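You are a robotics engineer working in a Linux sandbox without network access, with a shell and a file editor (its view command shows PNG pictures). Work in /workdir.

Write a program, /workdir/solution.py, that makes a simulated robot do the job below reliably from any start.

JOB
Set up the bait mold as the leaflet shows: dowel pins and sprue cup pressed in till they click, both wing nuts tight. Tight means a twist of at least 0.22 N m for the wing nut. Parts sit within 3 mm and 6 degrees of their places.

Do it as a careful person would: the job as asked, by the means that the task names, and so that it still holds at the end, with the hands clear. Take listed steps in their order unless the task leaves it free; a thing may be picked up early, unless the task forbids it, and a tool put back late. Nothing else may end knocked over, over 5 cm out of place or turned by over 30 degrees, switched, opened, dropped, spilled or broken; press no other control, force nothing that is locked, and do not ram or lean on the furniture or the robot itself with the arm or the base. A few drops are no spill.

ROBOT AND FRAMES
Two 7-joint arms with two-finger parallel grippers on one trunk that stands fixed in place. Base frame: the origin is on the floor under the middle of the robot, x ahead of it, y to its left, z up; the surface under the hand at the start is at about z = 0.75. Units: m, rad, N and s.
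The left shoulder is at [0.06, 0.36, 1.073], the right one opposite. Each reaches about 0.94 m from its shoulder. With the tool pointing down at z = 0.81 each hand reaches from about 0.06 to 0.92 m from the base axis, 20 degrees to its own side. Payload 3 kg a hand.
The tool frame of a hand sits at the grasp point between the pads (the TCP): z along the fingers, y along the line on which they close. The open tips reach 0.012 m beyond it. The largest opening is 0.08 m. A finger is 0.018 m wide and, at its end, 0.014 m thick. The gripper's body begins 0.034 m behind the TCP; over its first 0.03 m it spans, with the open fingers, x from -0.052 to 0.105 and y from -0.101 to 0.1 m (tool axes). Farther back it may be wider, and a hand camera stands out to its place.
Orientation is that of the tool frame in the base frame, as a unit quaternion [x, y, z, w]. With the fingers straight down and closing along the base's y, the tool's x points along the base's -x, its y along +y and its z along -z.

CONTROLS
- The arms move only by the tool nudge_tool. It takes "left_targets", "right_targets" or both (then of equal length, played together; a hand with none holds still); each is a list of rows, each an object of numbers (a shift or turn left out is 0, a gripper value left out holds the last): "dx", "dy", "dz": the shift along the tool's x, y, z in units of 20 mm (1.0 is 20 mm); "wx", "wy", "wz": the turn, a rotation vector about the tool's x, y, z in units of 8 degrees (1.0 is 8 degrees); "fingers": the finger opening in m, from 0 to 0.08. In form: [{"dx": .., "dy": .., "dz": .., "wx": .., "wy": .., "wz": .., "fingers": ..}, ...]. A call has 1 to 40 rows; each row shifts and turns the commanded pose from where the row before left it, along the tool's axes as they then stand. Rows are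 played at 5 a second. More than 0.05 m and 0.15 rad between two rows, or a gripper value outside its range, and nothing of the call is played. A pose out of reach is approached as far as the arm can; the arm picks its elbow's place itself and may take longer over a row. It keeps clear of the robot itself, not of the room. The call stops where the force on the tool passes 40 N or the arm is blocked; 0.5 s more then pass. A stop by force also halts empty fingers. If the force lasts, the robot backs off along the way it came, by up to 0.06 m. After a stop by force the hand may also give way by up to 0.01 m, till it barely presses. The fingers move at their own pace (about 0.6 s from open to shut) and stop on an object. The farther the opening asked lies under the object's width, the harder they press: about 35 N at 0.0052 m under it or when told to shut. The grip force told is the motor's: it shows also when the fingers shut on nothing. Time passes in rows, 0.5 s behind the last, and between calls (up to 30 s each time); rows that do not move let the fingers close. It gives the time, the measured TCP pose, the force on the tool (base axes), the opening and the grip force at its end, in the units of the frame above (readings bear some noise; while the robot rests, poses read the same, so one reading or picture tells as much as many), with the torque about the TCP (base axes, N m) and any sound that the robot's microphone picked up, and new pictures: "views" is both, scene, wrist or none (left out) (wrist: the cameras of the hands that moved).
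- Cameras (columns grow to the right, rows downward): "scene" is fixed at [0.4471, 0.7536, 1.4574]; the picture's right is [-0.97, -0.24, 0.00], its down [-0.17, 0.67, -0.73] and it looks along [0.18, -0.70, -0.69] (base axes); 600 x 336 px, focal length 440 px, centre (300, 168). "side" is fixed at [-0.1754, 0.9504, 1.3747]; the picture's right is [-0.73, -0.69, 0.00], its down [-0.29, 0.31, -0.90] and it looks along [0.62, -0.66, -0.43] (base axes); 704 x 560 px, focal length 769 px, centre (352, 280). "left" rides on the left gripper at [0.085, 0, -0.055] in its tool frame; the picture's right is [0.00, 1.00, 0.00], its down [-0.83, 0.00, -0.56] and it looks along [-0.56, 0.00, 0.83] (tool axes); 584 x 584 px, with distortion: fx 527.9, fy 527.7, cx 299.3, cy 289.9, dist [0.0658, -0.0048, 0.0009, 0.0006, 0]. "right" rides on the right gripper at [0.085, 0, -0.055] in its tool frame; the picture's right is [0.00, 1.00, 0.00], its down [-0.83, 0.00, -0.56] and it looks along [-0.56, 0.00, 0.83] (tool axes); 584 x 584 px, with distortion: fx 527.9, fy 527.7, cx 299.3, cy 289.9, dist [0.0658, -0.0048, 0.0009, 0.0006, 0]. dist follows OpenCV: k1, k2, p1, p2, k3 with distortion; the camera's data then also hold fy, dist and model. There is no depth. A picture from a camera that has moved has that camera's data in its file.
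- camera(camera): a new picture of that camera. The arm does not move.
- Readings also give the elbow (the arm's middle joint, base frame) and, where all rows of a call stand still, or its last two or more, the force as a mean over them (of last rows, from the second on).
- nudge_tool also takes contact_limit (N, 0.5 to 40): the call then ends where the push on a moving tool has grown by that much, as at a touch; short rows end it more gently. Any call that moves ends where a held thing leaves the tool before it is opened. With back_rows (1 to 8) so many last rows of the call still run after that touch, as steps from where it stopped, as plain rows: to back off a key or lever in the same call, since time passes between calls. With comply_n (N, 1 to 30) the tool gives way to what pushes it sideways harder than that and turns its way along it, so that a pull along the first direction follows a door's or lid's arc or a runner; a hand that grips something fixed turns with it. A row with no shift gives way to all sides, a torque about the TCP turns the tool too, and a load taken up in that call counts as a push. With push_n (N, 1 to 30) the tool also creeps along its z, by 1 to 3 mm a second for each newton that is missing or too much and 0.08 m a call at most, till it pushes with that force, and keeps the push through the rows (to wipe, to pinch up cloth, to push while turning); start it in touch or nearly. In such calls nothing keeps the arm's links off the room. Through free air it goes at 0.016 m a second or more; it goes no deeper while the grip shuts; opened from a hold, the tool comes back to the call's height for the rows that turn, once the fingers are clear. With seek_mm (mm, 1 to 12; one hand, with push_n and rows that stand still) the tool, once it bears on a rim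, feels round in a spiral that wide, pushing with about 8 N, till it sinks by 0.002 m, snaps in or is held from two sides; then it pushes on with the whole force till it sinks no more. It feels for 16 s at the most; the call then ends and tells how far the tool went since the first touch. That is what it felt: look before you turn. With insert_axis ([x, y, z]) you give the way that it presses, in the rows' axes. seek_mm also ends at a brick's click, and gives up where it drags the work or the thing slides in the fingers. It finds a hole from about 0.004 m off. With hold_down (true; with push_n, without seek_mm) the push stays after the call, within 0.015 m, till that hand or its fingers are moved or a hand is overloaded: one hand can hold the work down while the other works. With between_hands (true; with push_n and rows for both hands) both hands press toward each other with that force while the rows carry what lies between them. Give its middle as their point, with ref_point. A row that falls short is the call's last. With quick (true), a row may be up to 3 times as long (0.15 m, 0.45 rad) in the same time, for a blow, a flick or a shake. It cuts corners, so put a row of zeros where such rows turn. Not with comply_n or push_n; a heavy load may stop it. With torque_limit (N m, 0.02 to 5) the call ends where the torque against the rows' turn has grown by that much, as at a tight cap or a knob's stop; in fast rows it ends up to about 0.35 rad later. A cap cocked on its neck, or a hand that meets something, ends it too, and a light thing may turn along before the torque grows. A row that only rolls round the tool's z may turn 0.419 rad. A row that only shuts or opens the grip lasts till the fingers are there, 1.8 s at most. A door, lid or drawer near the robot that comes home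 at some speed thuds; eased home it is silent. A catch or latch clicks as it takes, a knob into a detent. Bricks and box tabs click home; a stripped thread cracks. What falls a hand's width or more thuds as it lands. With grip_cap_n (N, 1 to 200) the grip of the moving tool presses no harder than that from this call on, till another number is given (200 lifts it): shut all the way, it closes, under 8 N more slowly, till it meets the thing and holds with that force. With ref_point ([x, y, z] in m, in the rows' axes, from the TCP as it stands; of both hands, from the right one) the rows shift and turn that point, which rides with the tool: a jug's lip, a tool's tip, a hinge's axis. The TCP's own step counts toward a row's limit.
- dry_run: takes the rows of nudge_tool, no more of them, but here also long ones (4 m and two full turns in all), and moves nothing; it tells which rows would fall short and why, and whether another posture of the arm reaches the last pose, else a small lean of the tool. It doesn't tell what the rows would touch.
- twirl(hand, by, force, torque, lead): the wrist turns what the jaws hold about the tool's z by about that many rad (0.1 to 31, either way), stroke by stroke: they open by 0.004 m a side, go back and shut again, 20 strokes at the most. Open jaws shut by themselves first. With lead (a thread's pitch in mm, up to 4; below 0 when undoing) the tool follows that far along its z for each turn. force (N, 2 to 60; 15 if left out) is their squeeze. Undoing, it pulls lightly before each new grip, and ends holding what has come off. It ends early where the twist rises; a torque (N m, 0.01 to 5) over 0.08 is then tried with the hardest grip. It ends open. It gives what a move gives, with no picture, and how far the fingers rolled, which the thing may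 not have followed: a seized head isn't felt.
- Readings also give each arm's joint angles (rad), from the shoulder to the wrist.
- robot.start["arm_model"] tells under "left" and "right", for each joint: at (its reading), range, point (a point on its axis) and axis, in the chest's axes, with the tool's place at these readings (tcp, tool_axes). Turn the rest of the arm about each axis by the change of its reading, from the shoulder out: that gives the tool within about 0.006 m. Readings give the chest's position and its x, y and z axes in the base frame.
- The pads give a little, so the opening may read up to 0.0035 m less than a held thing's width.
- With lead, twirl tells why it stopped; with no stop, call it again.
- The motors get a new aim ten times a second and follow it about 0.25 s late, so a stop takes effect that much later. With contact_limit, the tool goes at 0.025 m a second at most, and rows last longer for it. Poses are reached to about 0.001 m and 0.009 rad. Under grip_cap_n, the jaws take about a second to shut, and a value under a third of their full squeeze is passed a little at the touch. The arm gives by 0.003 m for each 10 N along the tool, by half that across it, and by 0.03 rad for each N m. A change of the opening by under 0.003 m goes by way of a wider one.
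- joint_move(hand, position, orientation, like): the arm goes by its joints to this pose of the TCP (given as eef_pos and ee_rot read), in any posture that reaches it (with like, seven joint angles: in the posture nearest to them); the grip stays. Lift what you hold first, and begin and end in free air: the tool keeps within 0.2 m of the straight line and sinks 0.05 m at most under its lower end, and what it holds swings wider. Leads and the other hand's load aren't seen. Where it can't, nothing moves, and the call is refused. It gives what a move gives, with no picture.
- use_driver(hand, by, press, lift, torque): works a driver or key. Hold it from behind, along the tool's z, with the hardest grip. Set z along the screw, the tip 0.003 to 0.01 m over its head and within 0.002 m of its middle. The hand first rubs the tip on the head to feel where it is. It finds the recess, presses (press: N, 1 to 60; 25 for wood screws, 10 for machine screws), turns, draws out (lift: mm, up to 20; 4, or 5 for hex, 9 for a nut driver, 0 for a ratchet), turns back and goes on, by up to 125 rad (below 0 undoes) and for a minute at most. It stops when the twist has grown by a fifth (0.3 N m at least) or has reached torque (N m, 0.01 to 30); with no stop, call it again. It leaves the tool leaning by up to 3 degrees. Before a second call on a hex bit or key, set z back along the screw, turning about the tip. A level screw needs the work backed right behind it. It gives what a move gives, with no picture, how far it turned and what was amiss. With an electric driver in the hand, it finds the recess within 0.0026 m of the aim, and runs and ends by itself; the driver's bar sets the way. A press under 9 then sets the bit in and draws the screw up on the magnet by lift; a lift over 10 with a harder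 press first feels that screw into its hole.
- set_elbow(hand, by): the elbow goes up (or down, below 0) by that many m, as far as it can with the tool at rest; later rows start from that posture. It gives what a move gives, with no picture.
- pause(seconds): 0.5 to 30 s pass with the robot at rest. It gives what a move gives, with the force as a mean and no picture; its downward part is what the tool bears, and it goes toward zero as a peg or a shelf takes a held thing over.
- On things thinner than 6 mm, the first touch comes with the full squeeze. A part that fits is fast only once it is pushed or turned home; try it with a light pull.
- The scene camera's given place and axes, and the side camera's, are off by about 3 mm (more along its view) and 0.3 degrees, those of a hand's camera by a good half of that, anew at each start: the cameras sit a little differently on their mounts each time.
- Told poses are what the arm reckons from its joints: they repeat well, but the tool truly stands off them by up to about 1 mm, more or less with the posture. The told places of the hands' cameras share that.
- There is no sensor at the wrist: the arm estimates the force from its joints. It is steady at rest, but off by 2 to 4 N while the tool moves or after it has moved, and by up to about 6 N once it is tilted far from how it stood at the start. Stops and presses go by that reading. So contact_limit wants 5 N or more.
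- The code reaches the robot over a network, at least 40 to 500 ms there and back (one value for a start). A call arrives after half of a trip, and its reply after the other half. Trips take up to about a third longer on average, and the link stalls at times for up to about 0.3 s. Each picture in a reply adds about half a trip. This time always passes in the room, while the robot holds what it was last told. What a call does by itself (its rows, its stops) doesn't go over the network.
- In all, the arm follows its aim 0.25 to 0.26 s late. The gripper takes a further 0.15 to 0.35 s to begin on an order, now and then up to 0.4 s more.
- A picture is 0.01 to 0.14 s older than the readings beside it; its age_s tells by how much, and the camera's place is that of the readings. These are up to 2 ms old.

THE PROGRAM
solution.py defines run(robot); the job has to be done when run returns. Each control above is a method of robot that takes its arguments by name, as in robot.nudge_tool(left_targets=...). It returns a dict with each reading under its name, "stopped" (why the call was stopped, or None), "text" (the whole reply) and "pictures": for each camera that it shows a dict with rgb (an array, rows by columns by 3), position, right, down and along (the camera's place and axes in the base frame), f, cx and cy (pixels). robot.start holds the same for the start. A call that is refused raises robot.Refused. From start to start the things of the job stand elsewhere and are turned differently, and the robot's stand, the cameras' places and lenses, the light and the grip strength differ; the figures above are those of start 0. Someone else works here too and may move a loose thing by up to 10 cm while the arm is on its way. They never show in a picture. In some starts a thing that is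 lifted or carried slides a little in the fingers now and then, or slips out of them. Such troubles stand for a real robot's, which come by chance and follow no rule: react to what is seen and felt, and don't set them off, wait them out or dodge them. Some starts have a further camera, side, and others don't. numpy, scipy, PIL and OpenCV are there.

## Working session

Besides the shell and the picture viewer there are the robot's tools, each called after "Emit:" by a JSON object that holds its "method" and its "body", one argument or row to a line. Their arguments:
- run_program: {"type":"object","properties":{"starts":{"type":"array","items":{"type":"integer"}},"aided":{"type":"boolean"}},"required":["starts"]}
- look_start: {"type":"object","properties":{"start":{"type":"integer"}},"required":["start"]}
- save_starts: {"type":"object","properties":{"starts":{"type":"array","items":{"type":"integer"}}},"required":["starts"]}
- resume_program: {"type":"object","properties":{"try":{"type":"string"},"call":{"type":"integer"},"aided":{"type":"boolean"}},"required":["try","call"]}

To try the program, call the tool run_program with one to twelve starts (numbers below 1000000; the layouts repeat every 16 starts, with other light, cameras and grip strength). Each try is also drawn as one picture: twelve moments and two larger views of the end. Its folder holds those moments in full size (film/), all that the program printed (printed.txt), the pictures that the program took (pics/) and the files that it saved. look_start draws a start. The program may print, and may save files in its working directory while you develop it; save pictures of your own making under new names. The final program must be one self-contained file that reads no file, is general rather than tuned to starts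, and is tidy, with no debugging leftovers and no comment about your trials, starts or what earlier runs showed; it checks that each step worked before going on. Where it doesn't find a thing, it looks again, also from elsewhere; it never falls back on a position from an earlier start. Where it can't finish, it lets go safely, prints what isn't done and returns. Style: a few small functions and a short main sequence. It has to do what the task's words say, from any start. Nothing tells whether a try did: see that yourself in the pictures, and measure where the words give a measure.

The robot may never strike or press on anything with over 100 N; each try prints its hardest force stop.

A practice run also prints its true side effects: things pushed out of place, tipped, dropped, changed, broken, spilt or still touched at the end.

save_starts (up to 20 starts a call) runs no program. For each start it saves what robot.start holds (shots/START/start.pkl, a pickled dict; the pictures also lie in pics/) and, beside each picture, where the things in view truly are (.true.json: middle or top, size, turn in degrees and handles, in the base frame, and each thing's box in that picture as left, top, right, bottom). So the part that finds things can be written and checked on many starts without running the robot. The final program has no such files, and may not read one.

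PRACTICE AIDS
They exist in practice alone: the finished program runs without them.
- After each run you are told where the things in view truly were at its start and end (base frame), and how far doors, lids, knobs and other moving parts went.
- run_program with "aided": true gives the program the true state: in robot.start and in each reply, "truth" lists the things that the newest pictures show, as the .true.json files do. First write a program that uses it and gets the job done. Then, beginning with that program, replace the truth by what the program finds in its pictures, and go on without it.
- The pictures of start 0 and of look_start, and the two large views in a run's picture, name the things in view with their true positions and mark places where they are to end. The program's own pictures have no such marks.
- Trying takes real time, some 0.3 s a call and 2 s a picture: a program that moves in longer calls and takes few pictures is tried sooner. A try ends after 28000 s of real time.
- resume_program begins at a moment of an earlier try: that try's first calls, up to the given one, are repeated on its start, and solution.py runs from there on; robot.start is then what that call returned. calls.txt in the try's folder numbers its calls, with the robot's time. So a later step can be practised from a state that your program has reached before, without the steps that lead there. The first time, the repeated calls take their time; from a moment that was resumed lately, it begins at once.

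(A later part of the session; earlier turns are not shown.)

```bash
cd /workdir && ls runs/017_start12; cat runs/017_start12/printed.txt; sed -n 1,60p runs/017_start12/log.txt | cut -c1-230
```

```text
calls.txt
ev.pkl
film
film.png
log.txt
pics
printed.txt
solution.py
The mold is set up.
clock 985.5 calls 435 pics 81
   6.4 c2    mold_in e0 m1079/0.69 [636.3  49.3 787.3] t1 y0 d[-3.7 -0.7  1.   0.1 -0.7  0. ] vs t mold [-4.7 -0.7  4.8] t0 
  35.8 c10   calibrate right e1 m9802/0.75 [637.8  50.9 785.8] t0 y0 d[ 1.5  1.6 -1.6  0.  -0.2  0. ] vs t mold [-3.2  0.9  3.3] t0 mount [ 2.1  0.9  2.4  0.  -0.1 -0. ] 
  45.9 c12   mold_in e2 m1030/0.67 [637.4  44.9 788.8] t1 y0 d[-5.4 -1.   3.  -0.2 -0.7  0.2] vs t mold [-3.6 -5.1  6.3] t0 
  72.5 c19   calibrate left e3 m8703/0.70 [638.6  48.7 787. ] t0 y-0 d[ 1.2  3.8 -1.8 -0.  -0.2 -0.2] vs t mold [-2.4 -1.3  4.5] t0 mount [3.3 0.6 2.5 0.1 0.1 0.3] 
  72.5 c19   search 
        thick core rod m193/0.58 [609.  282.1 779.5] t0 y0
        thick core rod m185/0.56 [609.1 238.3 779.5] t0 y0
        thin core rod m313/0.53 [608.5 194.8 778.1] t0 y0
        thin core rod m121/0.57 [609.4 326.1 776.4] t0 y0
        mold top m2281/0.76 [804.4 135.6 762.2] t2 y0
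        sprue cup m421/0.73 [ 517.  -100.5  749.7] t0 y-4
        wing nut m343/0.45 [524.7   4.8 750.4] t1 y18
        dowel pin m221/0.65 [514.3 117.3 762.2] t0 y-1
        dowel pin m183/0.71 [ 786.1 -109.1  772. ] t1 y0 (47s)
  72.5 c19   explore board [638.9  50.2 785.8] t0 y0 leaflet [883.2  59.6 748.7] t0 y4 (53s)
  72.5 c19   ===== right dowel pin
 112.9 c21   second_thoughts dowel pin 1v e4 m72/0.49 [ 786.2 -108.9  771.9] t1 y1 d[ 0.2  0.2 -0.   0.2 -0.7  0.9] vs el pin [ 0.2  1.1 -0.1] t0 
 117.3 c22   second_thoughts dowel pin 2v e5 m159/0.53 [ 786.2 -108.9  771.9] t1 y-1 d[ 0.2  0.2 -0.   0.3 -0.6 -1.2] vs el pin [ 0.2  1.1 -0.1] t0 
 117.3 c24   choose dowel pin -> right gap 8 open 26 pick lean 1 head 29; put lean 0 head 75 goal [661.6 -31.3 790.3] t0 y45 
 122.7 c25   refine e6 m120/0.55 [ 786.1 -109.   772. ] t1 y-2 d[-0.1 -0.1  0.   0.  -0.1 -0.6] vs el pin [ 0.1  1.  -0. ] t0
 132.3 c33       r {'contact_limit': 6} z791.8 F [1.4, 0.3, 1.1] Tz -0.1 gap 0.0267  
 134.1 c34       r {'contact_limit': 6} z787.5 F [1.6, 0.3, 0.3] Tz -0.1 gap 0.0267  
 137.2 c36   pick_up gap 8.6 
 140.3 c37   measure_mold e7 m794/0.63 [638.   50.8 786.2] t0 y-0 d[-0.6  2.1  0.4  0.1 -0.1 -0. ] vs t mold [-3.   0.8  3.7] t0 
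 140.3 c37   measure_load e8 m70/0.65 [661.6 -30.4 815.1] t1 y45 d[ 0.2  0.3 -0.1  0.9 -0.4 -0.1] vs el pin [-0.4  1.6  0.1] t1 held [ 0.1 -0.1 15.5] steady m70/0.65 slid m80/0.63 
 147.2 c44   line_up level 806.4 off [ 0.1 -0.5  0.3  0.3 -0.  -0.1] 
 149.7 c45       r {'contact_limit': 7} z806.7 F [1.2, 2.9, 3.7] Tz 0.05 gap 0.0086  
 155.2 c48   measure_mold e9 m865/0.66 [637.7  50.7 786.3] t0 y0 d[-0.3 -0.1  0.1  0.2 -0.   0. ] vs t mold [-3.3  0.7  3.8] t0 
 167.4 c56       r {'contact_limit': 15} z810.2 F [0.9, -0.9, 1.1] Tz -0.11 gap 0.0 snap stopped in row 20 (right hand): the force on the tool changed by as mu
 169.1 c57   ===== left dowel pin
 178.5 c59   second_thoughts dowel pin 1v e10 m83/0.55 [515.3 116.9 762. ] t0 y-1 d[ 1.  -0.4  0.   0.2  0.1 -0.9] vs el pin [ 1.3 -1.1 -0. ] t0 
 182.9 c60   second_thoughts dowel pin 2v e11 m190/0.61 [515.1 116.7 762. ] t0 y-1 d[ 0.8 -0.6  0.1  0.4 -0.1 -0.9] vs el pin [ 1.1 -1.3  0. ] t0 
 182.9 c62   choose dowel pin -> left gap 8 open 26 pick lean 0 head -106; put lean 0 head -60 goal [660.7 130.7 790.8] t0 y45 
 187.9 c63   refine e12 m122/0.59 [514.9 116.8 762. ] t0 y4 d[-0.2  0.1 -0.  -0.1  0.   0.6] vs el pin [ 0.9 -1.2  0. ] t0
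 195.7 c69       l {'contact_limit': 6} z782.8 F [0.4, 0.1, 0.7] Tz 0.24 gap 0.0271  
 197.2 c70       l {'contact_limit': 6} z779.4 F [0.5, -0.2, 0.8] Tz 0.15 gap 0.0271  
 199.9 c72   pick_up gap 8.6 
 203.2 c73   measure_mold e13 m783/0.62 [638.9  49.  786.1] t0 y-0 d[ 1.2 -1.7 -0.2  0.   0.  -0.1] vs t mold [-2.1 -1.   3.6] t0 
 203.2 c73   measure_load e14 m61/0.53 [660.6 130.6 814.6] t1 y45 d[-0.3 -0.6 -0.2 -0.8 -0.2 -0.2] vs el pin [ 1.6 -2.4 -0.4] t1 held [-0.4 -0.6 16.1] steady m61/0.53 slid m81/0.64 
 205.3 c75   line_up level 808.2 off [ 0.1 -0.1 -0.3 -0.   0.  -0.1] 
 208.2 c76       l {'contact_limit': 7} z808.4 F [-0.3, -1.6, 4.6] Tz 0.18 gap 0.0086  
 213.9 c79   measure_mold e15 m833/0.62 [638.9  49.  786.1] t0 y-0 d[-0.1  0.   0.1 -0.   0.1 -0. ] vs t mold [-2.1 -1.   3.6] t0 
 222.0 c83       l {'contact_limit': 15} z811.2 F [0.2, -0.9, -0.4] Tz 0.11 gap 0.0 snap stopped in row 19 (left hand): the force on the tool changed by as muc
 223.5 c84   ===== right thin core rod
 227.1 c85   second_thoughts thin core rod 1v e16 m135/0.60 [609.1 194.8 779.7] t4 y0 d[ 0.6  0.1 -0.1 -0.   0.3  0.1] vs re rod [ 0.  -1.1  1.5] t0 
 231.9 c86   second_thoughts thin core rod 2v e17 m203/0.49 [609.6 195.6 779.6] t2 y-0 d[ 1.1  0.8 -0.2 -0.2 -1.8 -0.5] vs re rod [ 0.6 -0.7  2.5] t0 
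 231.9 c88   choose thin core rod -> left gap 14 open 23 pick lean 2 head 180; put lean 0 head 180 goal [590.2  32.1 786.1] t0 y-0 
 238.4 c89   refine e18 m187/0.54 [610.7 195.2 779.6] t2 y0 d[ 1.1 -0.4 -0.  -0.   0.1  0.6] vs re rod [ 1.7 -0.7  2.4] t0
 245.1 c94       l {'contact_limit': 6} z791.9 F [-0.4, -1.3, 0.0] Tz 0.19 gap 0.0231  
 246.8 c95       l {'contact_limit': 6} z787.6 F [0.0, -0.8, 0.3] Tz 0.23 gap 0.0231  
 249.7 c97   pick_up gap 13.2 
 252.8 c98   measure_mold e19 m942/0.89 [639.   49.3 786.2] t0 y0 d[ 0.1  0.3  0.1 -0.1 -0.   0.1] vs t mold [-2.  -0.7  3.7] t0 
 252.8 c98   measure_load e20 m235/0.55 [588.8  32.3 807.2] t0 y0 d[-0.4 -0.  -2.   0.1 -0.4  0.3] vs re rod [ 0.8 -0.5  1.3] t2 held [2.  0.  8.4] steady m61/0.37 slid m235/0.55 
 258.6 c104  line_up level 796.2 off [ 0.1 -0.2 -0.  -0.2  0.1  0.2] 
 261.1 c105      l {'contact_limit': 7} z797.3 F [0.1, -1.2, -0.2] Tz 0.2 gap 0.0132  stopped in row 9 (left hand): the force on the tool changed by as much
 266.0 c108  measure_mold e21 m1033/0.87 [638.7  49.2 786.1] t0 y0 d[-0.3 -0.1 -0.2 -0.1 -0.1 -0. ] vs t mold [-2.3 -0.8  3.6] t0 
 266.0 c108  check e22 m301/0.62 [590.   32.1 786.1] t0 y-0 d[-0.  -0.1  0.   0.  -0.1 -0.3] vs re rod [ 1.  -1.1  0.1] t0
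 266.0 c108  ===== left thin core rod
 273.0 c109  second_thoughts thin core rod 1v e23 m138/0.58 [608.8 327.  780.7] t3 y-0 d[ 1.9  0.8  0.  -0.  -0.8 -0.1] vs re rod [-0.2 -1.1  3.1] t0 
 277.8 c110  second_thoughts thin core rod 2v e24 m284/0.58 [610.2 327.  776.4] t0 y0 d[ 0.7  0.9 -0.  -0.   0.3  0. ] vs re rod [ 1.2 -1.   0.3] t0 
```

```bash
cd /workdir && sed -n 16,110p runs/017_start8/log.txt | cut -c1-200
```

```text
  70.2 c19   explore board [638.5 100.5 784.4] t0 y0 leaflet [914.9  92.  748.3] t0 y7 (49s)
  70.2 c19   ===== right dowel pin
 110.1 c21   second_thoughts dowel pin 1v e4 m51/0.42 [ 737.8 -108.1  770.6] t0 y2 d[-0.1  0.3  0.  -0.  -0.3  2. ] vs el pin [-0.2  0.9 -1.4] t0 
 114.3 c22   second_thoughts dowel pin 2v e5 m71/0.48 [ 737.7 -108.2  770.6] t0 y1 d[-0.1  0.3  0.   0.1 -0.3  1. ] vs el pin [-0.3  0.8 -1.4] t0 
 114.3 c24   choose dowel pin -> right gap 8 open 26 pick lean 0 head 31; put lean 0 head 90 goal [662.6  20.4 788.9] t0 y60 
 119.4 c25   refine e6 m64/0.62 [ 738.2 -108.2  770.6] t0 y-3 d[ 0.5 -0.  -0.   0.1 -0.   0.2] vs el pin [ 0.2  0.8 -1.4] t0
 124.7 c29       r {'contact_limit': 6} z791.6 F [-1.2, -2.0, 1.0] Tz -0.08 gap 0.0266  
 126.5 c30       r {'contact_limit': 6} z786.6 F [-1.5, -0.4, -1.7] Tz -0.05 gap 0.0266  
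 129.1 c32   pick_up gap 8.9 
 132.6 c33   measure_mold e7 m581/0.58 [637.9 100.5 784.9] t0 y0 d[-1.6  0.2  0.5  0.  -0.   0. ] vs t mold [-3.1  0.5  2.4] t0 
 132.6 c33   measure_load e8 m55/0.58 [664.6  20.2 813.1] t0 y60 d[ 0.1  0.1  0.1 -0.2 -0.   0.1] vs el pin [-0.4  1.2 -1.9] t1 held [ 0.1 -0.1 15.4] steady m55/0.58 slid m88/0.73 
 135.2 c36   line_up level 805.3 off [ 0.2  0.  -0.2 -0.1 -0.2 -0.1] 
 137.8 c37       r {'contact_limit': 7} z805.6 F [-0.4, -0.1, 2.0] Tz -0.03 gap 0.0089  
 142.5 c40   measure_mold e9 m610/0.62 [637.7 100.3 784.8] t0 y0 d[-0.2 -0.2 -0.1  0.1 -0.  -0. ] vs t mold [-3.3  0.3  2.3] t0 
 153.6 c48       r {'contact_limit': 15} z810.1 F [-0.6, -1.7, -0.7] Tz 0.14 gap 0.0 snap stopped in row 20 (right hand): the force on the tool changed by as mu
 154.9 c49   ===== left dowel pin
 165.1 c51   second_thoughts dowel pin 1v e10 m31/0.42 [844.5 125.1 752.9] t90 y94 d[  0.3   0.8  -0.   -0.    0.3 -11.1] vs el pin [ 2.5  0.1 -2.1] t90 
 169.3 c52   second_thoughts dowel pin 2v e11 m116/0.55 [844.4 125.  752.8] t91 y93 d[ 0.1  0.6 -0.1 -0.1  0.7  3.4] vs el pin [ 2.4 -0.  -2.2] t90 
 169.3 c52   choose dowel pin -> None 
 169.3 c52   choose dowel pin -> None 
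 169.3 c54   choose dowel pin -> left gap 8 open 18 pick lean 24 head 3; put lean 50 head -150 goal [696.5 -55.5 771.1] t165 y-60 
 175.6 c55   refine e12 m54/0.42 [845.3 125.5 752.8] t91 y94 d[ 1.   0.5  0.  -0.   0.1  0.1] vs el pin [ 3.3  0.5 -2.2] t90
 180.0 c58       l {'contact_limit': 6} z769.9 F [-0.5, -0.3, 2.4] Tz 0.0 gap 0.0177  
 182.5 c59       l {'contact_limit': 6} z765.4 F [-2.7, 0.4, 1.7] Tz -0.1 gap 0.0177  stopped in row 9 (left hand): the force on the tool changed by as much
 185.9 c62   pick_up gap 8.9 
 195.7 c64       l {'contact_limit': 5} z780.2 F [-0.9, 0.3, 3.6] Tz -0.15 gap 0.0087  stopped in row 14 (left hand): the force on the tool changed by as muc
 204.8 c67   second_thoughts dowel pin 1v e13 m19/0.30 [708.3 -48.1 762.9] t90 y120 d[ 0.4  1.7 -0.   0.  -0.   0.4] vs el pin [ 2.3 -0.1 -2.1] t90 
 209.0 c68   second_thoughts dowel pin 2v e14 m106/0.45 [707.7 -48.  763. ] t90 y120 d[-0.2 -0.7  0.1  0.  -0.1  0.5] vs el pin [ 1.7  0.  -2. ] t90 
 209.0 c68   choose dowel pin -> None 
 209.0 c68   choose dowel pin -> None 
 209.0 c70   choose dowel pin -> left gap 8 open 18 pick lean 25 head 30; put lean 55 head 75 goal [724.5 284.5 771. ] t170 y165 
 209.0 c70   in_the_way thin core rod [610.1 378.6 773.9] t0 y0 
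 214.6 c71   second_thoughts thin core rod 1v e15 m114/0.54 [609.3 378.3 778.3] t3 y0 d[-0.8 -0.3  0.1 -0.  -1.   0.1] vs re rod [0.3 0.3 0.7] t0 
 219.2 c72   second_thoughts thin core rod 2v e16 m251/0.51 [610.4 378.  774. ] t0 y0 d[ 0.3 -0.6  0.1 -0.  -0.4  0.4] vs re rod [ 1.4  0.2 -1.8] t0 
 219.2 c74   choose thin core rod -> left gap 14 open 23 pick lean 0 head -180; put lean 0 head -60 goal [724.5 284.5 765.3] t0 y120 
 225.3 c75   refine e17 m214/0.56 [610.2 378.3 774. ] t0 y0 d[-0.2  0.3  0.  -0.  -0.  -0.1] vs re rod [ 1.2  0.5 -1.8] t0
 229.7 c78       l {'contact_limit': 6} z786.3 F [-1.5, -1.3, 0.8] Tz 0.04 gap 0.0226  
 231.2 c79       l {'contact_limit': 6} z782.1 F [-1.1, 0.0, -0.1] Tz -0.02 gap 0.0226  
 233.9 c81   pick_up gap 13.8 
 242.0 c83       l {'contact_limit': 5} z773.7 F [-2.1, 0.8, 1.9] Tz 0.09 gap 0.0138  stopped in row 15 (left hand): the force on the tool changed by as muc
 248.5 c86   second_thoughts dowel pin 1v e18 m37/0.35 [708.4 -48.2 762.9] t90 y120 d[-1.8  2.3 -0.  -0.1  0.1  0.2] vs el pin [ 2.4 -0.2 -2.1] t90 
 252.8 c87   second_thoughts dowel pin 2v e19 m117/0.47 [708.  -48.1 763. ] t90 y121 d[ 0.2 -0.1  0.  -0.   0.1  0.7] vs el pin [ 2.  -0.1 -2. ] t90 
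 252.8 c87   choose dowel pin -> None 
 252.8 c87   choose dowel pin -> None 
 252.8 c89   choose dowel pin -> left gap 8 open 18 pick lean 25 head 31; put lean 55 head -150 goal [782.5 262.5 771. ] t170 y-60 
 252.8 c89   in_the_way thin core rod [610.  246.1 774.1] t1 y-4 
 258.2 c90   second_thoughts thin core rod 1v e20 m93/0.47 [609.6 246.4 778. ] t5 y0 d[-0.3  0.3 -0.1 -0.   0.5  0.2] vs re rod [ 0.5  0.5 -0.3] t0 
 262.8 c91   second_thoughts thin core rod 2v e21 m172/0.41 [610.6 247.9 773.6] t1 y0 d[ 0.6  1.8 -0.4 -0.  -0.6  0.5] vs re rod [ 1.6  2.1 -2.2] t0 
 262.8 c93   choose thin core rod -> left gap 14 open 23 pick lean 6 head -180; put lean 5 head -60 goal [730.5 214.5 765.3] t0 y120 
 268.4 c94   refine e22 m133/0.39 [610.4 246.6 773.6] t0 y0 d[-0.2 -1.3  0.  -0.   0.1 -0.3] vs re rod [ 1.4  0.7 -2.2] t0
 276.7 c102      l {'contact_limit': 6} z785.7 F [-2.9, 0.2, 1.3] Tz 0.01 gap 0.0228  
 278.3 c103      l {'contact_limit': 6} z780.5 F [-1.8, 0.2, 1.4] Tz 0.01 gap 0.0228  
 280.7 c105  pick_up gap 13.7 
 288.6 c107      l {'contact_limit': 5} z773.6 F [-2.1, 0.5, 0.7] Tz -0.1 gap 0.0137  stopped in row 13 (left hand): the force on the tool changed by as muc
 294.7 c110  second_thoughts dowel pin 1v e23 m40/0.36 [708.3 -48.1 762.9] t90 y120 d[ 0.3  0.  -0.  -0.1  0.1 -0.5] vs el pin [ 2.3 -0.1 -2.1] t90 
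 298.9 c111  second_thoughts dowel pin 2v e24 m118/0.47 [707.9 -48.2 762.9] t90 y120 d[ 2.4 -2.5  0.  -0.2  0.3 15.1] vs el pin [ 1.9 -0.2 -2.1] t90 
 298.9 c111  choose dowel pin -> None 
 298.9 c111  choose dowel pin -> None 
 305.4 c114  choose dowel pin -> right gap 8 open 18 pick lean 25 head 30; put lean 55 head -165 goal [578.5 248.5 771. ] t170 y-75 
 311.5 c115  refine e25 m86/0.46 [704.8 -47.7 763. ] t90 y121 d[-3.1  0.5  0.1  0.1 -0.2  0.7] vs el pin [-1.2  0.3 -2. ] t90
 315.2 c117      r {'contact_limit': 6} z782.2 F [0.8, -0.6, 0.4] Tz 0.22 gap 0.018  stopped in row 9 (right hand): the force on the tool changed by as muc
 316.0 c118  TROUBLE the fingers met something above the dowel pin
 316.0 c118  ===== left dowel pin
 319.3 c119  second_thoughts dowel pin 1v e26 m54/0.42 [705.8 -47.5 762.9] t90 y120 d[-1.6  2.7  0.   0.1 -0.   0.4] vs el pin [-0.2  0.5 -2.1] t90 
 323.5 c120  second_thoughts dowel pin 2v e27 m68/0.40 [706.2 -49.1 762.7] t90 y121 d[-1.1  1.1 -0.2  0.1 -0.2  0.9] vs el pin [ 0.2 -1.1 -2.3] t90 
 323.5 c120  choose dowel pin -> None 
 323.5 c120  choose dowel pin -> None 
 323.5 c122  choose dowel pin -> right gap 8 open 18 pick lean 20 head 31; put lean 55 head -165 goal [578.5 248.5 771.1] t165 y-75 
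 328.4 c123  refine e28 m74/0.43 [705.5 -47.2 762.7] t90 y121 d[-0.7  2.   0.   0.  -0.1 -0.3] vs el pin [-0.5  0.8 -2.3] t90
 332.0 c125      r {'contact_limit': 6} z779.8 F [1.1, -1.3, 3.0] Tz 0.07 gap 0.018  
 333.5 c126      r {'contact_limit': 6} z779.1 F [0.3, -2.1, 1.2] Tz 0.1 gap 0.018  stopped in row 4 (right hand): the force on the tool changed by as muc
 334.5 c127  TROUBLE the fingers met something above the dowel pin
 334.5 c127  ===== left dowel pin
 337.8 c128  second_thoughts dowel pin 1v e29 m47/0.41 [705.9 -47.3 762.9] t90 y120 d[ 0.4  2.4  0.   0.  -0.   0.4] vs el pin [-0.1  0.7 -2.1] t90 
 342.0 c129  second_thoughts dowel pin 2v e30 m121/0.46 [705.6 -47.  763. ] t90 y121 d[0.  2.7 0.1 0.1 0.  0.7] vs el pin [-0.4  1.  -2. ] t90 
 342.0 c129  choose dowel pin -> None 
 342.0 c129  choose dowel pin -> None 
 342.0 c131  choose dowel pin -> right gap 8 open 26 pick lean 20 head -149; put lean 55 head -165 goal [578.5 248.5 771.1] t15 y105 
 349.2 c132  refine e31 m57/0.39 [705.6 -47.  763. ] t90 y121 d[ 0.   0.   0.  -0.1  0.1 -0.2] vs el pin [-0.4  1.  -2. ] t90
 353.4 c135      r {'contact_limit': 6} z779.2 F [-1.0, -1.3, -1.3] Tz 0.18 gap 0.026  
 355.7 c136      r {'contact_limit': 6} z774.4 F [-0.5, -2.0, -1.2] Tz 0.02 gap 0.026  stopped in row 8 (right hand): the force on the tool changed by as muc
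 358.9 c139  pick_up gap 8.5 
 366.6 c141      r {'contact_limit': 5} z781.0 F [1.3, 1.7, -0.1] Tz 0.13 gap 0.0085  stopped in row 15 (right hand): the force on the tool changed by as mu
 380.6 c145  second_thoughts dowel pin 1v e32 m45/0.40 [578.7 247.9 770.6] t0 y-1 d[ 0.5  1.1  0.  -0.2 -0.1 -1. ] vs el pin [ 1.7 -0.1 -1.4] t180 
 384.9 c146  second_thoughts dowel pin 2v e33 m131/0.49 [578.6 247.8 770.6] t0 y-0 d[ 0.3  1.   0.  -0.4 -0.2 -0.5] vs el pin [ 1.6 -0.2 -1.4] t180 
 384.9 c148  choose dowel pin -> left gap 8 open 26 pick lean 0 head -75; put lean 0 head -60 goal [660.6 180.4 789.3] t0 y15 
 388.6 c149  refine e34 m109/0.54 [578.6 247.5 770.6] t1 y-1 d[ 0.  -0.2  0.  -0.   0.  -0.2] vs el pin [ 1.6 -0.5 -1.4] t180
 393.8 c153      l {'contact_limit': 6} z791.4 F [0.0, -0.3, 0.6] Tz -0.03 gap 0.0267  
 395.2 c154      l {'contact_limit': 6} z787.3 F [-1.4, 0.6, 1.1] Tz -0.05 gap 0.0267  
 397.6 c156  pick_up gap 9.0 
 400.4 c157  measure_mold e35 m886/0.67 [639.8 100.3 784.9] t0 y0 d[2.1 0.  0.1 0.1 0.1 0. ] vs t mold [-1.2  0.3  2.4] t0 
 400.4 c157  measure_load e36 m75/0.61 [661.2 179.5 813.1] t2 y15 d[ 0.5 -0.3  0.4 -0.9 -0.7  0.1] vs el pin [ 2.2 -0.5 -1.9] t179 held [-0.7  0.3 14.9] steady m75/0.61 slid m74/0.64 
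 406.5 c164  line_up level 805.7 off [ 0.3 -0.3  0.1  0.2  0.1  0.3] 
 409.1 c165      l {'contact_limit': 7} z805.9 F [-0.7, 0.5, 2.4] Tz -0.01 gap 0.009  stopped in row 9 (left hand): the force on the tool changed by as much
 413.8 c168  measure_mold e37 m884/0.68 [639.6 100.2 784.8] t0 y-0 d[-0.2 -0.1 -0.1  0.1  0.2 -0.1] vs t mold [-1.4  0.2  2.3] t0 
```

```bash
cd /workdir && sed -n 230,296p runs/017_start8/log.txt | cut -c1-200; cat dev/plan.py
```

```text
 828.9 c368  nut_on_stud e90 m179/0.49 [631.7  19.9 798.8] t0 y154 d[ 0.1  0.6 -0.  -0.1  0.   4.2] vs ng nut [ 1.7 -0.1 -1.7] t0 in mold [ -7.9 -79.4  14. ] t0 y154 
 828.9 c368  ===== left wing nut
 833.3 c369  second_thoughts wing nut 1v e91 m130/0.52 [843.6 -52.6 759. ] t116 y69 d[  2.7  -0.6  -0.   -0.1   0.1 -11.5] vs ng nut [ 2.4 -0.1 -1.6] t116 
 837.7 c370  second_thoughts wing nut 2v e92 m249/0.51 [843.4 -52.6 758.9] t116 y68 d[ -0.   -0.6  -0.1  -0.    0.1 -11.5] vs ng nut [ 2.2 -0.1 -1.7] t116 
 837.7 c370  choose wing nut -> None 
 837.7 c370  choose wing nut -> None 
 837.7 c370  choose wing nut -> None 
 857.3 c373  choose wing nut -> right gap 38 open 47 pick lean 34 head 158; put lean 34 head 158 goal [696.5 -55.5 769.1] t116 y68 
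 864.1 c374  refine e93 m193/0.47 [841.9 -52.1 759. ] t116 y69 d[-1.5  0.5  0.   0.   0.   4.5] vs ng nut [ 0.7  0.5 -1.6] t116
 870.7 c380      r {'contact_limit': 6} z768.4 F [0.4, 0.3, 0.5] Tz 0.11 gap 0.0469  
 873.1 c381      r {'contact_limit': 6} z764.7 F [-0.2, -0.1, -0.4] Tz 0.04 gap 0.0469  stopped in row 8 (right hand): the force on the tool changed by as muc
 876.8 c384  pick_up gap 38.4 
 882.8 c386      r {'contact_limit': 5} z775.9 F [0.3, -0.6, 0.4] Tz 0.19 gap 0.0384  stopped in row 15 (right hand): the force on the tool changed by as mu
 891.9 c389  second_thoughts wing nut 1v e94 m163/0.52 [696.1 -55.  769. ] t116 y68 d[ -0.    0.6   0.    0.1  -0.2 -11.7] vs ng nut [-0.1  0.5 -1.5] t116 
 896.3 c390  second_thoughts wing nut 2v e95 m339/0.52 [696.  -54.9 769.1] t116 y68 d[ -0.1   0.7   0.1   0.2  -0.2 -11.5] vs ng nut [-0.2  0.6 -1.4] t116 
 896.3 c390  choose wing nut -> None 
 896.3 c390  choose wing nut -> None 
 896.3 c390  choose wing nut -> None 
 915.5 c393  choose wing nut -> left gap 38 open 47 pick lean 4 head 158; put lean 22 head -120 goal [716.5 284.5 766.4] t98 y150 
 922.8 c394  refine e96 m185/0.45 [697.3 -55.4 769.1] t116 y70 d[ 1.3 -0.5  0.   0.   0.1  1.4] vs ng nut [ 1.2  0.4 -1.4] t116
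 928.0 c398      l {'contact_limit': 6} z778.4 F [-0.5, 0.2, 1.7] Tz 0.08 gap 0.0473  
 930.7 c399      l {'contact_limit': 6} z772.9 F [-2.0, 0.7, 1.6] Tz 0.0 gap 0.0473  stopped in row 9 (left hand): the force on the tool changed by as much
 933.9 c402  pick_up gap 38.2 
 941.1 c404      l {'contact_limit': 5} z777.1 F [-0.6, 0.8, 3.0] Tz -0.01 gap 0.0382  stopped in row 13 (left hand): the force on the tool changed by as muc
 949.1 c407  second_thoughts wing nut 1v e97 m122/0.45 [718.9 284.1 766.4] t98 y148 d[ 1.3 -0.5  0.1  0.1  0.1  9.6] vs ng nut [ 1.2  0.1 -2. ] t98 
 953.4 c408  second_thoughts wing nut 2v e98 m284/0.47 [718.7 284.1 766.5] t98 y148 d[ -3.9   1.9   0.2  -0.3   0.1 -10.5] vs ng nut [ 1.  0. -2.] t98 
 953.4 c408  choose wing nut -> None 
 953.4 c408  choose wing nut -> None 
 953.4 c410  choose wing nut -> left gap 38 open 56 pick lean 28 head -121; put lean 50 head -129 goal [696.5 -55.5 760.9] t20 y150 
 958.2 c411  refine e99 m299/0.51 [718.9 284.3 766.5] t98 y150 d[ 0.2  0.2  0.   0.1  0.  -1.8] vs ng nut [ 0.9  0.4 -2. ] t98
 963.6 c415      l {'contact_limit': 6} z782.0 F [-0.8, 1.9, 0.2] Tz 0.19 gap 0.0563  
 965.2 c416      l {'contact_limit': 6} z778.0 F [-1.6, 0.7, 1.3] Tz 0.13 gap 0.0563  
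 969.4 c419  TROUBLE the fingers did not close on the wing nut
 969.4 c419  ===== left wing nut
 974.8 c420  second_thoughts wing nut 1v e100 m158/0.49 [717.3 281.  766.3] t98 y98 d[ 0.9  1.7  0.  -0.2 -0.5 -3.6] vs ng nut [ 1.7  0.2 -2.1] t98 
 979.2 c421  second_thoughts wing nut 2v e101 m358/0.52 [717.2 281.1 766.4] t98 y97 d[ 0.7  1.8  0.1 -0.8 -0.4 -4.1] vs ng nut [ 1.5  0.1 -2. ] t98 
 979.2 c421  choose wing nut -> None 
 979.2 c421  choose wing nut -> None 
 979.2 c423  choose wing nut -> left gap 38 open 56 pick lean 28 head -174; put lean 50 head -141 goal [696.5 -55.5 760.9] t20 y120 
 985.0 c424  refine e102 m321/0.56 [717.4 281.6 766.4] t98 y97 d[ 0.3  0.5  0.   0.   0.  -0.1] vs ng nut [ 1.8  0.6 -2. ] t98
 992.6 c431      l {'contact_limit': 6} z780.8 F [-1.3, 0.8, 0.5] Tz 0.1 gap 0.0561  
 994.0 c432      l {'contact_limit': 6} z778.5 F [-2.0, 1.7, 0.6] Tz 0.11 gap 0.0561  
 998.6 c435  TROUBLE the fingers did not close on the wing nut
 998.6 c435  ===== left wing nut
1005.1 c436  second_thoughts wing nut 1v e103 m130/0.46 [714.4 280.8 766.4] t98 y147 d[ -3.1  -0.8   0.1   0.3   0.4 -11.8] vs ng nut [ 1.8 -0.4 -2. ] t98 
1009.5 c437  second_thoughts wing nut 2v e104 m277/0.46 [714.1 280.9 766.4] t98 y146 d[ 1.7 -0.7  0.1 -0.   0.2  7.6] vs ng nut [ 1.7 -0.4 -2.1] t98 
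1009.5 c437  choose wing nut -> None 
1009.5 c437  choose wing nut -> None 
1009.5 c439  choose wing nut -> left gap 38 open 56 pick lean 48 head 58; put lean 31 head -84 goal [732.5 214.5 760.9] t20 y15 
1016.8 c440  refine e105 m289/0.58 [714.1 280.6 766.4] t98 y147 d[ 0.1 -0.2 -0.  -0.1  0.  -3.4] vs ng nut [ 1.6 -0.5 -2.1] t98
1025.2 c448      l {'contact_limit': 6} z780.9 F [-2.7, 0.6, 0.1] Tz 0.13 gap 0.0559  
1026.6 c449      l {'contact_limit': 6} z777.1 F [-2.0, 1.3, 1.4] Tz 0.26 gap 0.0559  
1029.5 c451  pick_up gap 38.1 
1038.9 c453      l {'contact_limit': 5} z780.9 F [-1.6, 0.7, 0.1] Tz 0.08 gap 0.0381  stopped in row 15 (left hand): the force on the tool changed by as muc
1046.3 c456  second_thoughts wing nut 1v e106 m169/0.50 [732.2 214.8 758.2] t0 y14 d[ 0.1  0.9  0.2 -0.2 -0.1 -1.4] vs ng nut [ 1.1 -0.2 -2.3] t0 
1050.6 c457  second_thoughts wing nut 2v e107 m357/0.52 [732.1 214.9 758.3] t0 y14 d[ 0.   1.   0.2 -0.2  0.  -1.2] vs ng nut [ 1.1 -0.1 -2.2] t0 
1050.6 c459  choose wing nut -> left gap 14 open 32 pick lean 0 head 14; put lean 0 head -60 goal [631.5 179.3 806.4] t0 y-60 
1056.1 c460  refine e108 m242/0.59 [732.4 214.7 758.3] t0 y14 d[ 0.3 -0.1  0.  -0.   0.  -4. ] vs ng nut [ 1.4 -0.2 -2.2] t0
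1064.5 c468      l {'contact_limit': 6} z778.3 F [-1.7, -0.5, 1.6] Tz 0.07 gap 0.0321  
1065.9 c469      l {'contact_limit': 6} z775.1 F [-1.9, 1.4, 1.9] Tz 0.0 gap 0.0321  
1068.7 c471  pick_up gap 15.0 
1072.8 c472  measure_mold e109 m500/0.64 [639.7  99.2 784.6] t0 y-0 d[ 0.1 -0.1 -0.3 -0.  -0.  -0.3] vs ld top [ 1.7 -0.8 -1.7] t0 
1072.8 c472  measure_load e110 m73/0.49 [631.5 180.7 826.9] t0 y-61 d[ 0.  -0.4  0.4  0.1 -0.  -0.1] vs ng nut [ 1.4 -0.3 -1.6] t0 held [-0.3 -0.2 15.1] steady m73/0.49 slid m82/0.50 
1078.6 c479  line_up level 822.5 off [ 0.1 -0.1 -0.4 -0.1 -0.3  0.2] 
1080.7 c480      l {'contact_limit': 7} z823.5 F [-1.1, 0.2, 1.9] Tz -0.06 gap 0.0147  stopped in row 7 (left hand): the force on the tool changed by as much
1085.3 c483  measure_mold e111 m643/0.75 [639.6  99.2 784.5] t0 y-0 d[-0.  -0.  -0.1  0.  -0.1  0.1] vs ld top [ 1.6 -0.8 -1.8] t0 
1085.3 c483  nut_on_stud e112 m204/0.58 [631.8 179.5 806.2] t0 y119 d[-0.2  0.3 -0.3  0.2 -0.1 -0.7] vs ng nut [ 1.8 -0.6 -1.3] t0 in mold [-8.2 80.2 21.7] t0 y119 
import pickle,sys,time,types
exec(open('/workdir/final.py').read())
np.set_printoptions(suppress=True,linewidth=200,precision=1)
KINDS={k.name:k for k in (DOWEL_PIN,WING_NUT,SPRUE_CUP,RED_ROD,BLUE_ROD,MOLD_TOP)}
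def fake(s):
    L=pickle.load(open(f'/workdir/dev/lay{s}.pkl','rb')); st=pickle.load(open(f'/workdir/shots/{s}/start.pkl','rb'))
    b=Bench.__new__(Bench); b.arms=[]
    for n in ('right','left'):
        a=Arm.__new__(Arm); a.name=n; a.side=1 if n=='left' else -1
        a.shoulder=1000*(st["chest position"]+np.transpose(st["chest axes"])@st["arm_model"][n]["point"][1]); a.could_go=lambda *k:True; b.arms.append(a)
    b.use=lambda arm:setattr(b,'working',arm); b.working=None
    b.mold=L['mold']; b.board=b.mold.copy(); b.leaflet=[(LEAFLET,L['leaf'])]; b.seated={}; b.done=set()
    b.loose=[Part(KINDS[n],p) for n,p in L['parts']]; return b
def told(b,r): 
    pick,put=r.part.pose@r.grip.pose,r.goal@r.grip.pose
    return '%s g%.0f o%.0f L%.0f/%.0f s%.0f/%.0f'%(r.arm.name[0],r.grip.gap,r.opening,lean_of(pick),lean_of(put),r.arm.stretch(pick),r.arm.stretch(put))
if __name__=='__main__' and sys.argv[0].endswith('plan.py'):
  for s in map(int,sys.argv[1:]):
    b=fake(s); out=[]
    for seat in SEATS:
        part=min((p for p in b.loose if p.kind is seat.kind),key=lambda p:norm(place(p.pose)-moved(b.mold,seat.spot)))
        n=seat.name.split()[-1]
        for _ in range(4):
            try: r=plan_for(b,part,seat,0)
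            except Trouble: out.append(n+' NONE'); r=None; break
            o=in_the_way(b,r)
            if o:
                r=plan_to_set_down(b,o,b.ground(o),0); out.append(n+' CLEAR %s '%o.kind.name+(told(b,r)+str(moved(inv(b.mold),place(r.goal))) if r else 'NONE'))
                if not r: break
                b.forget(o); b.loose.append(Part(o.kind,r.goal))
            elif r.seat: break
            else:
                res=lean_from_seated(seat.kind,r.goal); out.append('%s t%.0f STAGE %s res%.0f %s'%(n,tilt(part.pose[:3,2]),told(b,r),res,moved(inv(b.mold),place(r.goal))))
                b.forget(part); p=r.goal if res>40 else shift(*r.goal[:2,3],b.mold[2,3]-26.3-seat.kind.skin[:,2].min())
                part=Part(part.kind,p); b.loose.append(part)
        if r is None: pass
        elif lean_of(part.pose@r.grip.pose)>12 or lean_of(r.goal@r.grip.pose)>12 or r.grip.cost>3: out.append(n+' '+told(b,r))
        b.forget(part); b.seated[seat]=shift(*seat.spot)
    print(s,'; '.join(out),flush=True)
```

```bash
cd /workdir && sed -n 1,15p runs/017_start8/log.txt | cut -c1-200; sed -n '114,128p' runs/017_start8/calls.txt | cut -c1-420; python3 dev/ev.py 17_8 25w 28w
```

```text
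   6.8 c2    mold_in e0 m1196/0.76 [637.2 102.4 782. ] t0 y0 d[ 2.2 -2.6 -4.3 -0.1 -0.3  0.1] vs t mold [-3.8  2.4 -0.5] t0 
  34.9 c10   calibrate right e1 m10467/0.77 [637.6 100.6 784.4] t0 y-0 d[ 0.4 -1.8  2.4  0.1 -0.1 -0.1] vs t mold [-3.4  0.6  1.9] t0 mount [-1.9  2.3 -1.9  0.1  0.   0.2] 
  44.8 c12   mold_in e2 m1170/0.73 [638.2 101.5 785.8] t0 y0 d[-4.4  0.9  1.5  0.1 -0.3  0.2] vs t mold [-2.8  1.5  3.3] t0 
  70.2 c19   calibrate left e3 m9002/0.73 [639.5 100.3 785.5] t0 y0 d[ 1.3 -1.1 -0.4  0.  -0.1 -0.1] vs t mold [-1.5  0.3  3. ] t0 mount [-0.5  0.8  0.9 -0.  -0.1  0.1] 
  70.2 c19   search 
        thick core rod m141/0.48 [610.4 334.4 775.4] t1 y0
        thick core rod m112/0.44 [610.2 290.4 775.4] t1 y0
        thin core rod m121/0.36 [610.  246.1 774.1] t1 y-4
        thin core rod m106/0.43 [610.1 378.6 773.9] t0 y0
        mold top m1244/0.66 [ 741.9 -181.3  758.5] t1 y101
        sprue cup m523/0.71 [723.2  -2.6 758. ] t0 y3
        wing nut m472/0.55 [500.4  75.4 748.2] t1 y82
        dowel pin m189/0.68 [ 737.8 -108.4  770.5] t1 y0
        wing nut m165/0.43 [840.9 -52.  759.1] t116 y69
        dowel pin m37/0.51 [831.7 124.3 762.9] t90 y93 (42s)
114 305.6 s dry_run
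115 311.5 s nudge_tool
116 312.5 s nudge_tool
117 315.2 s nudge_tool
118 316.0 s nudge_tool
119 319.3 s nudge_tool
120 323.5 s nudge_tool
121 324.9 s dry_run
122 325.0 s dry_run
123 328.4 s nudge_tool
124 329.6 s nudge_tool
125 332.0 s nudge_tool
126 333.5 s nudge_tool
127 334.5 s nudge_tool
128 337.8 s nudge_tool
```

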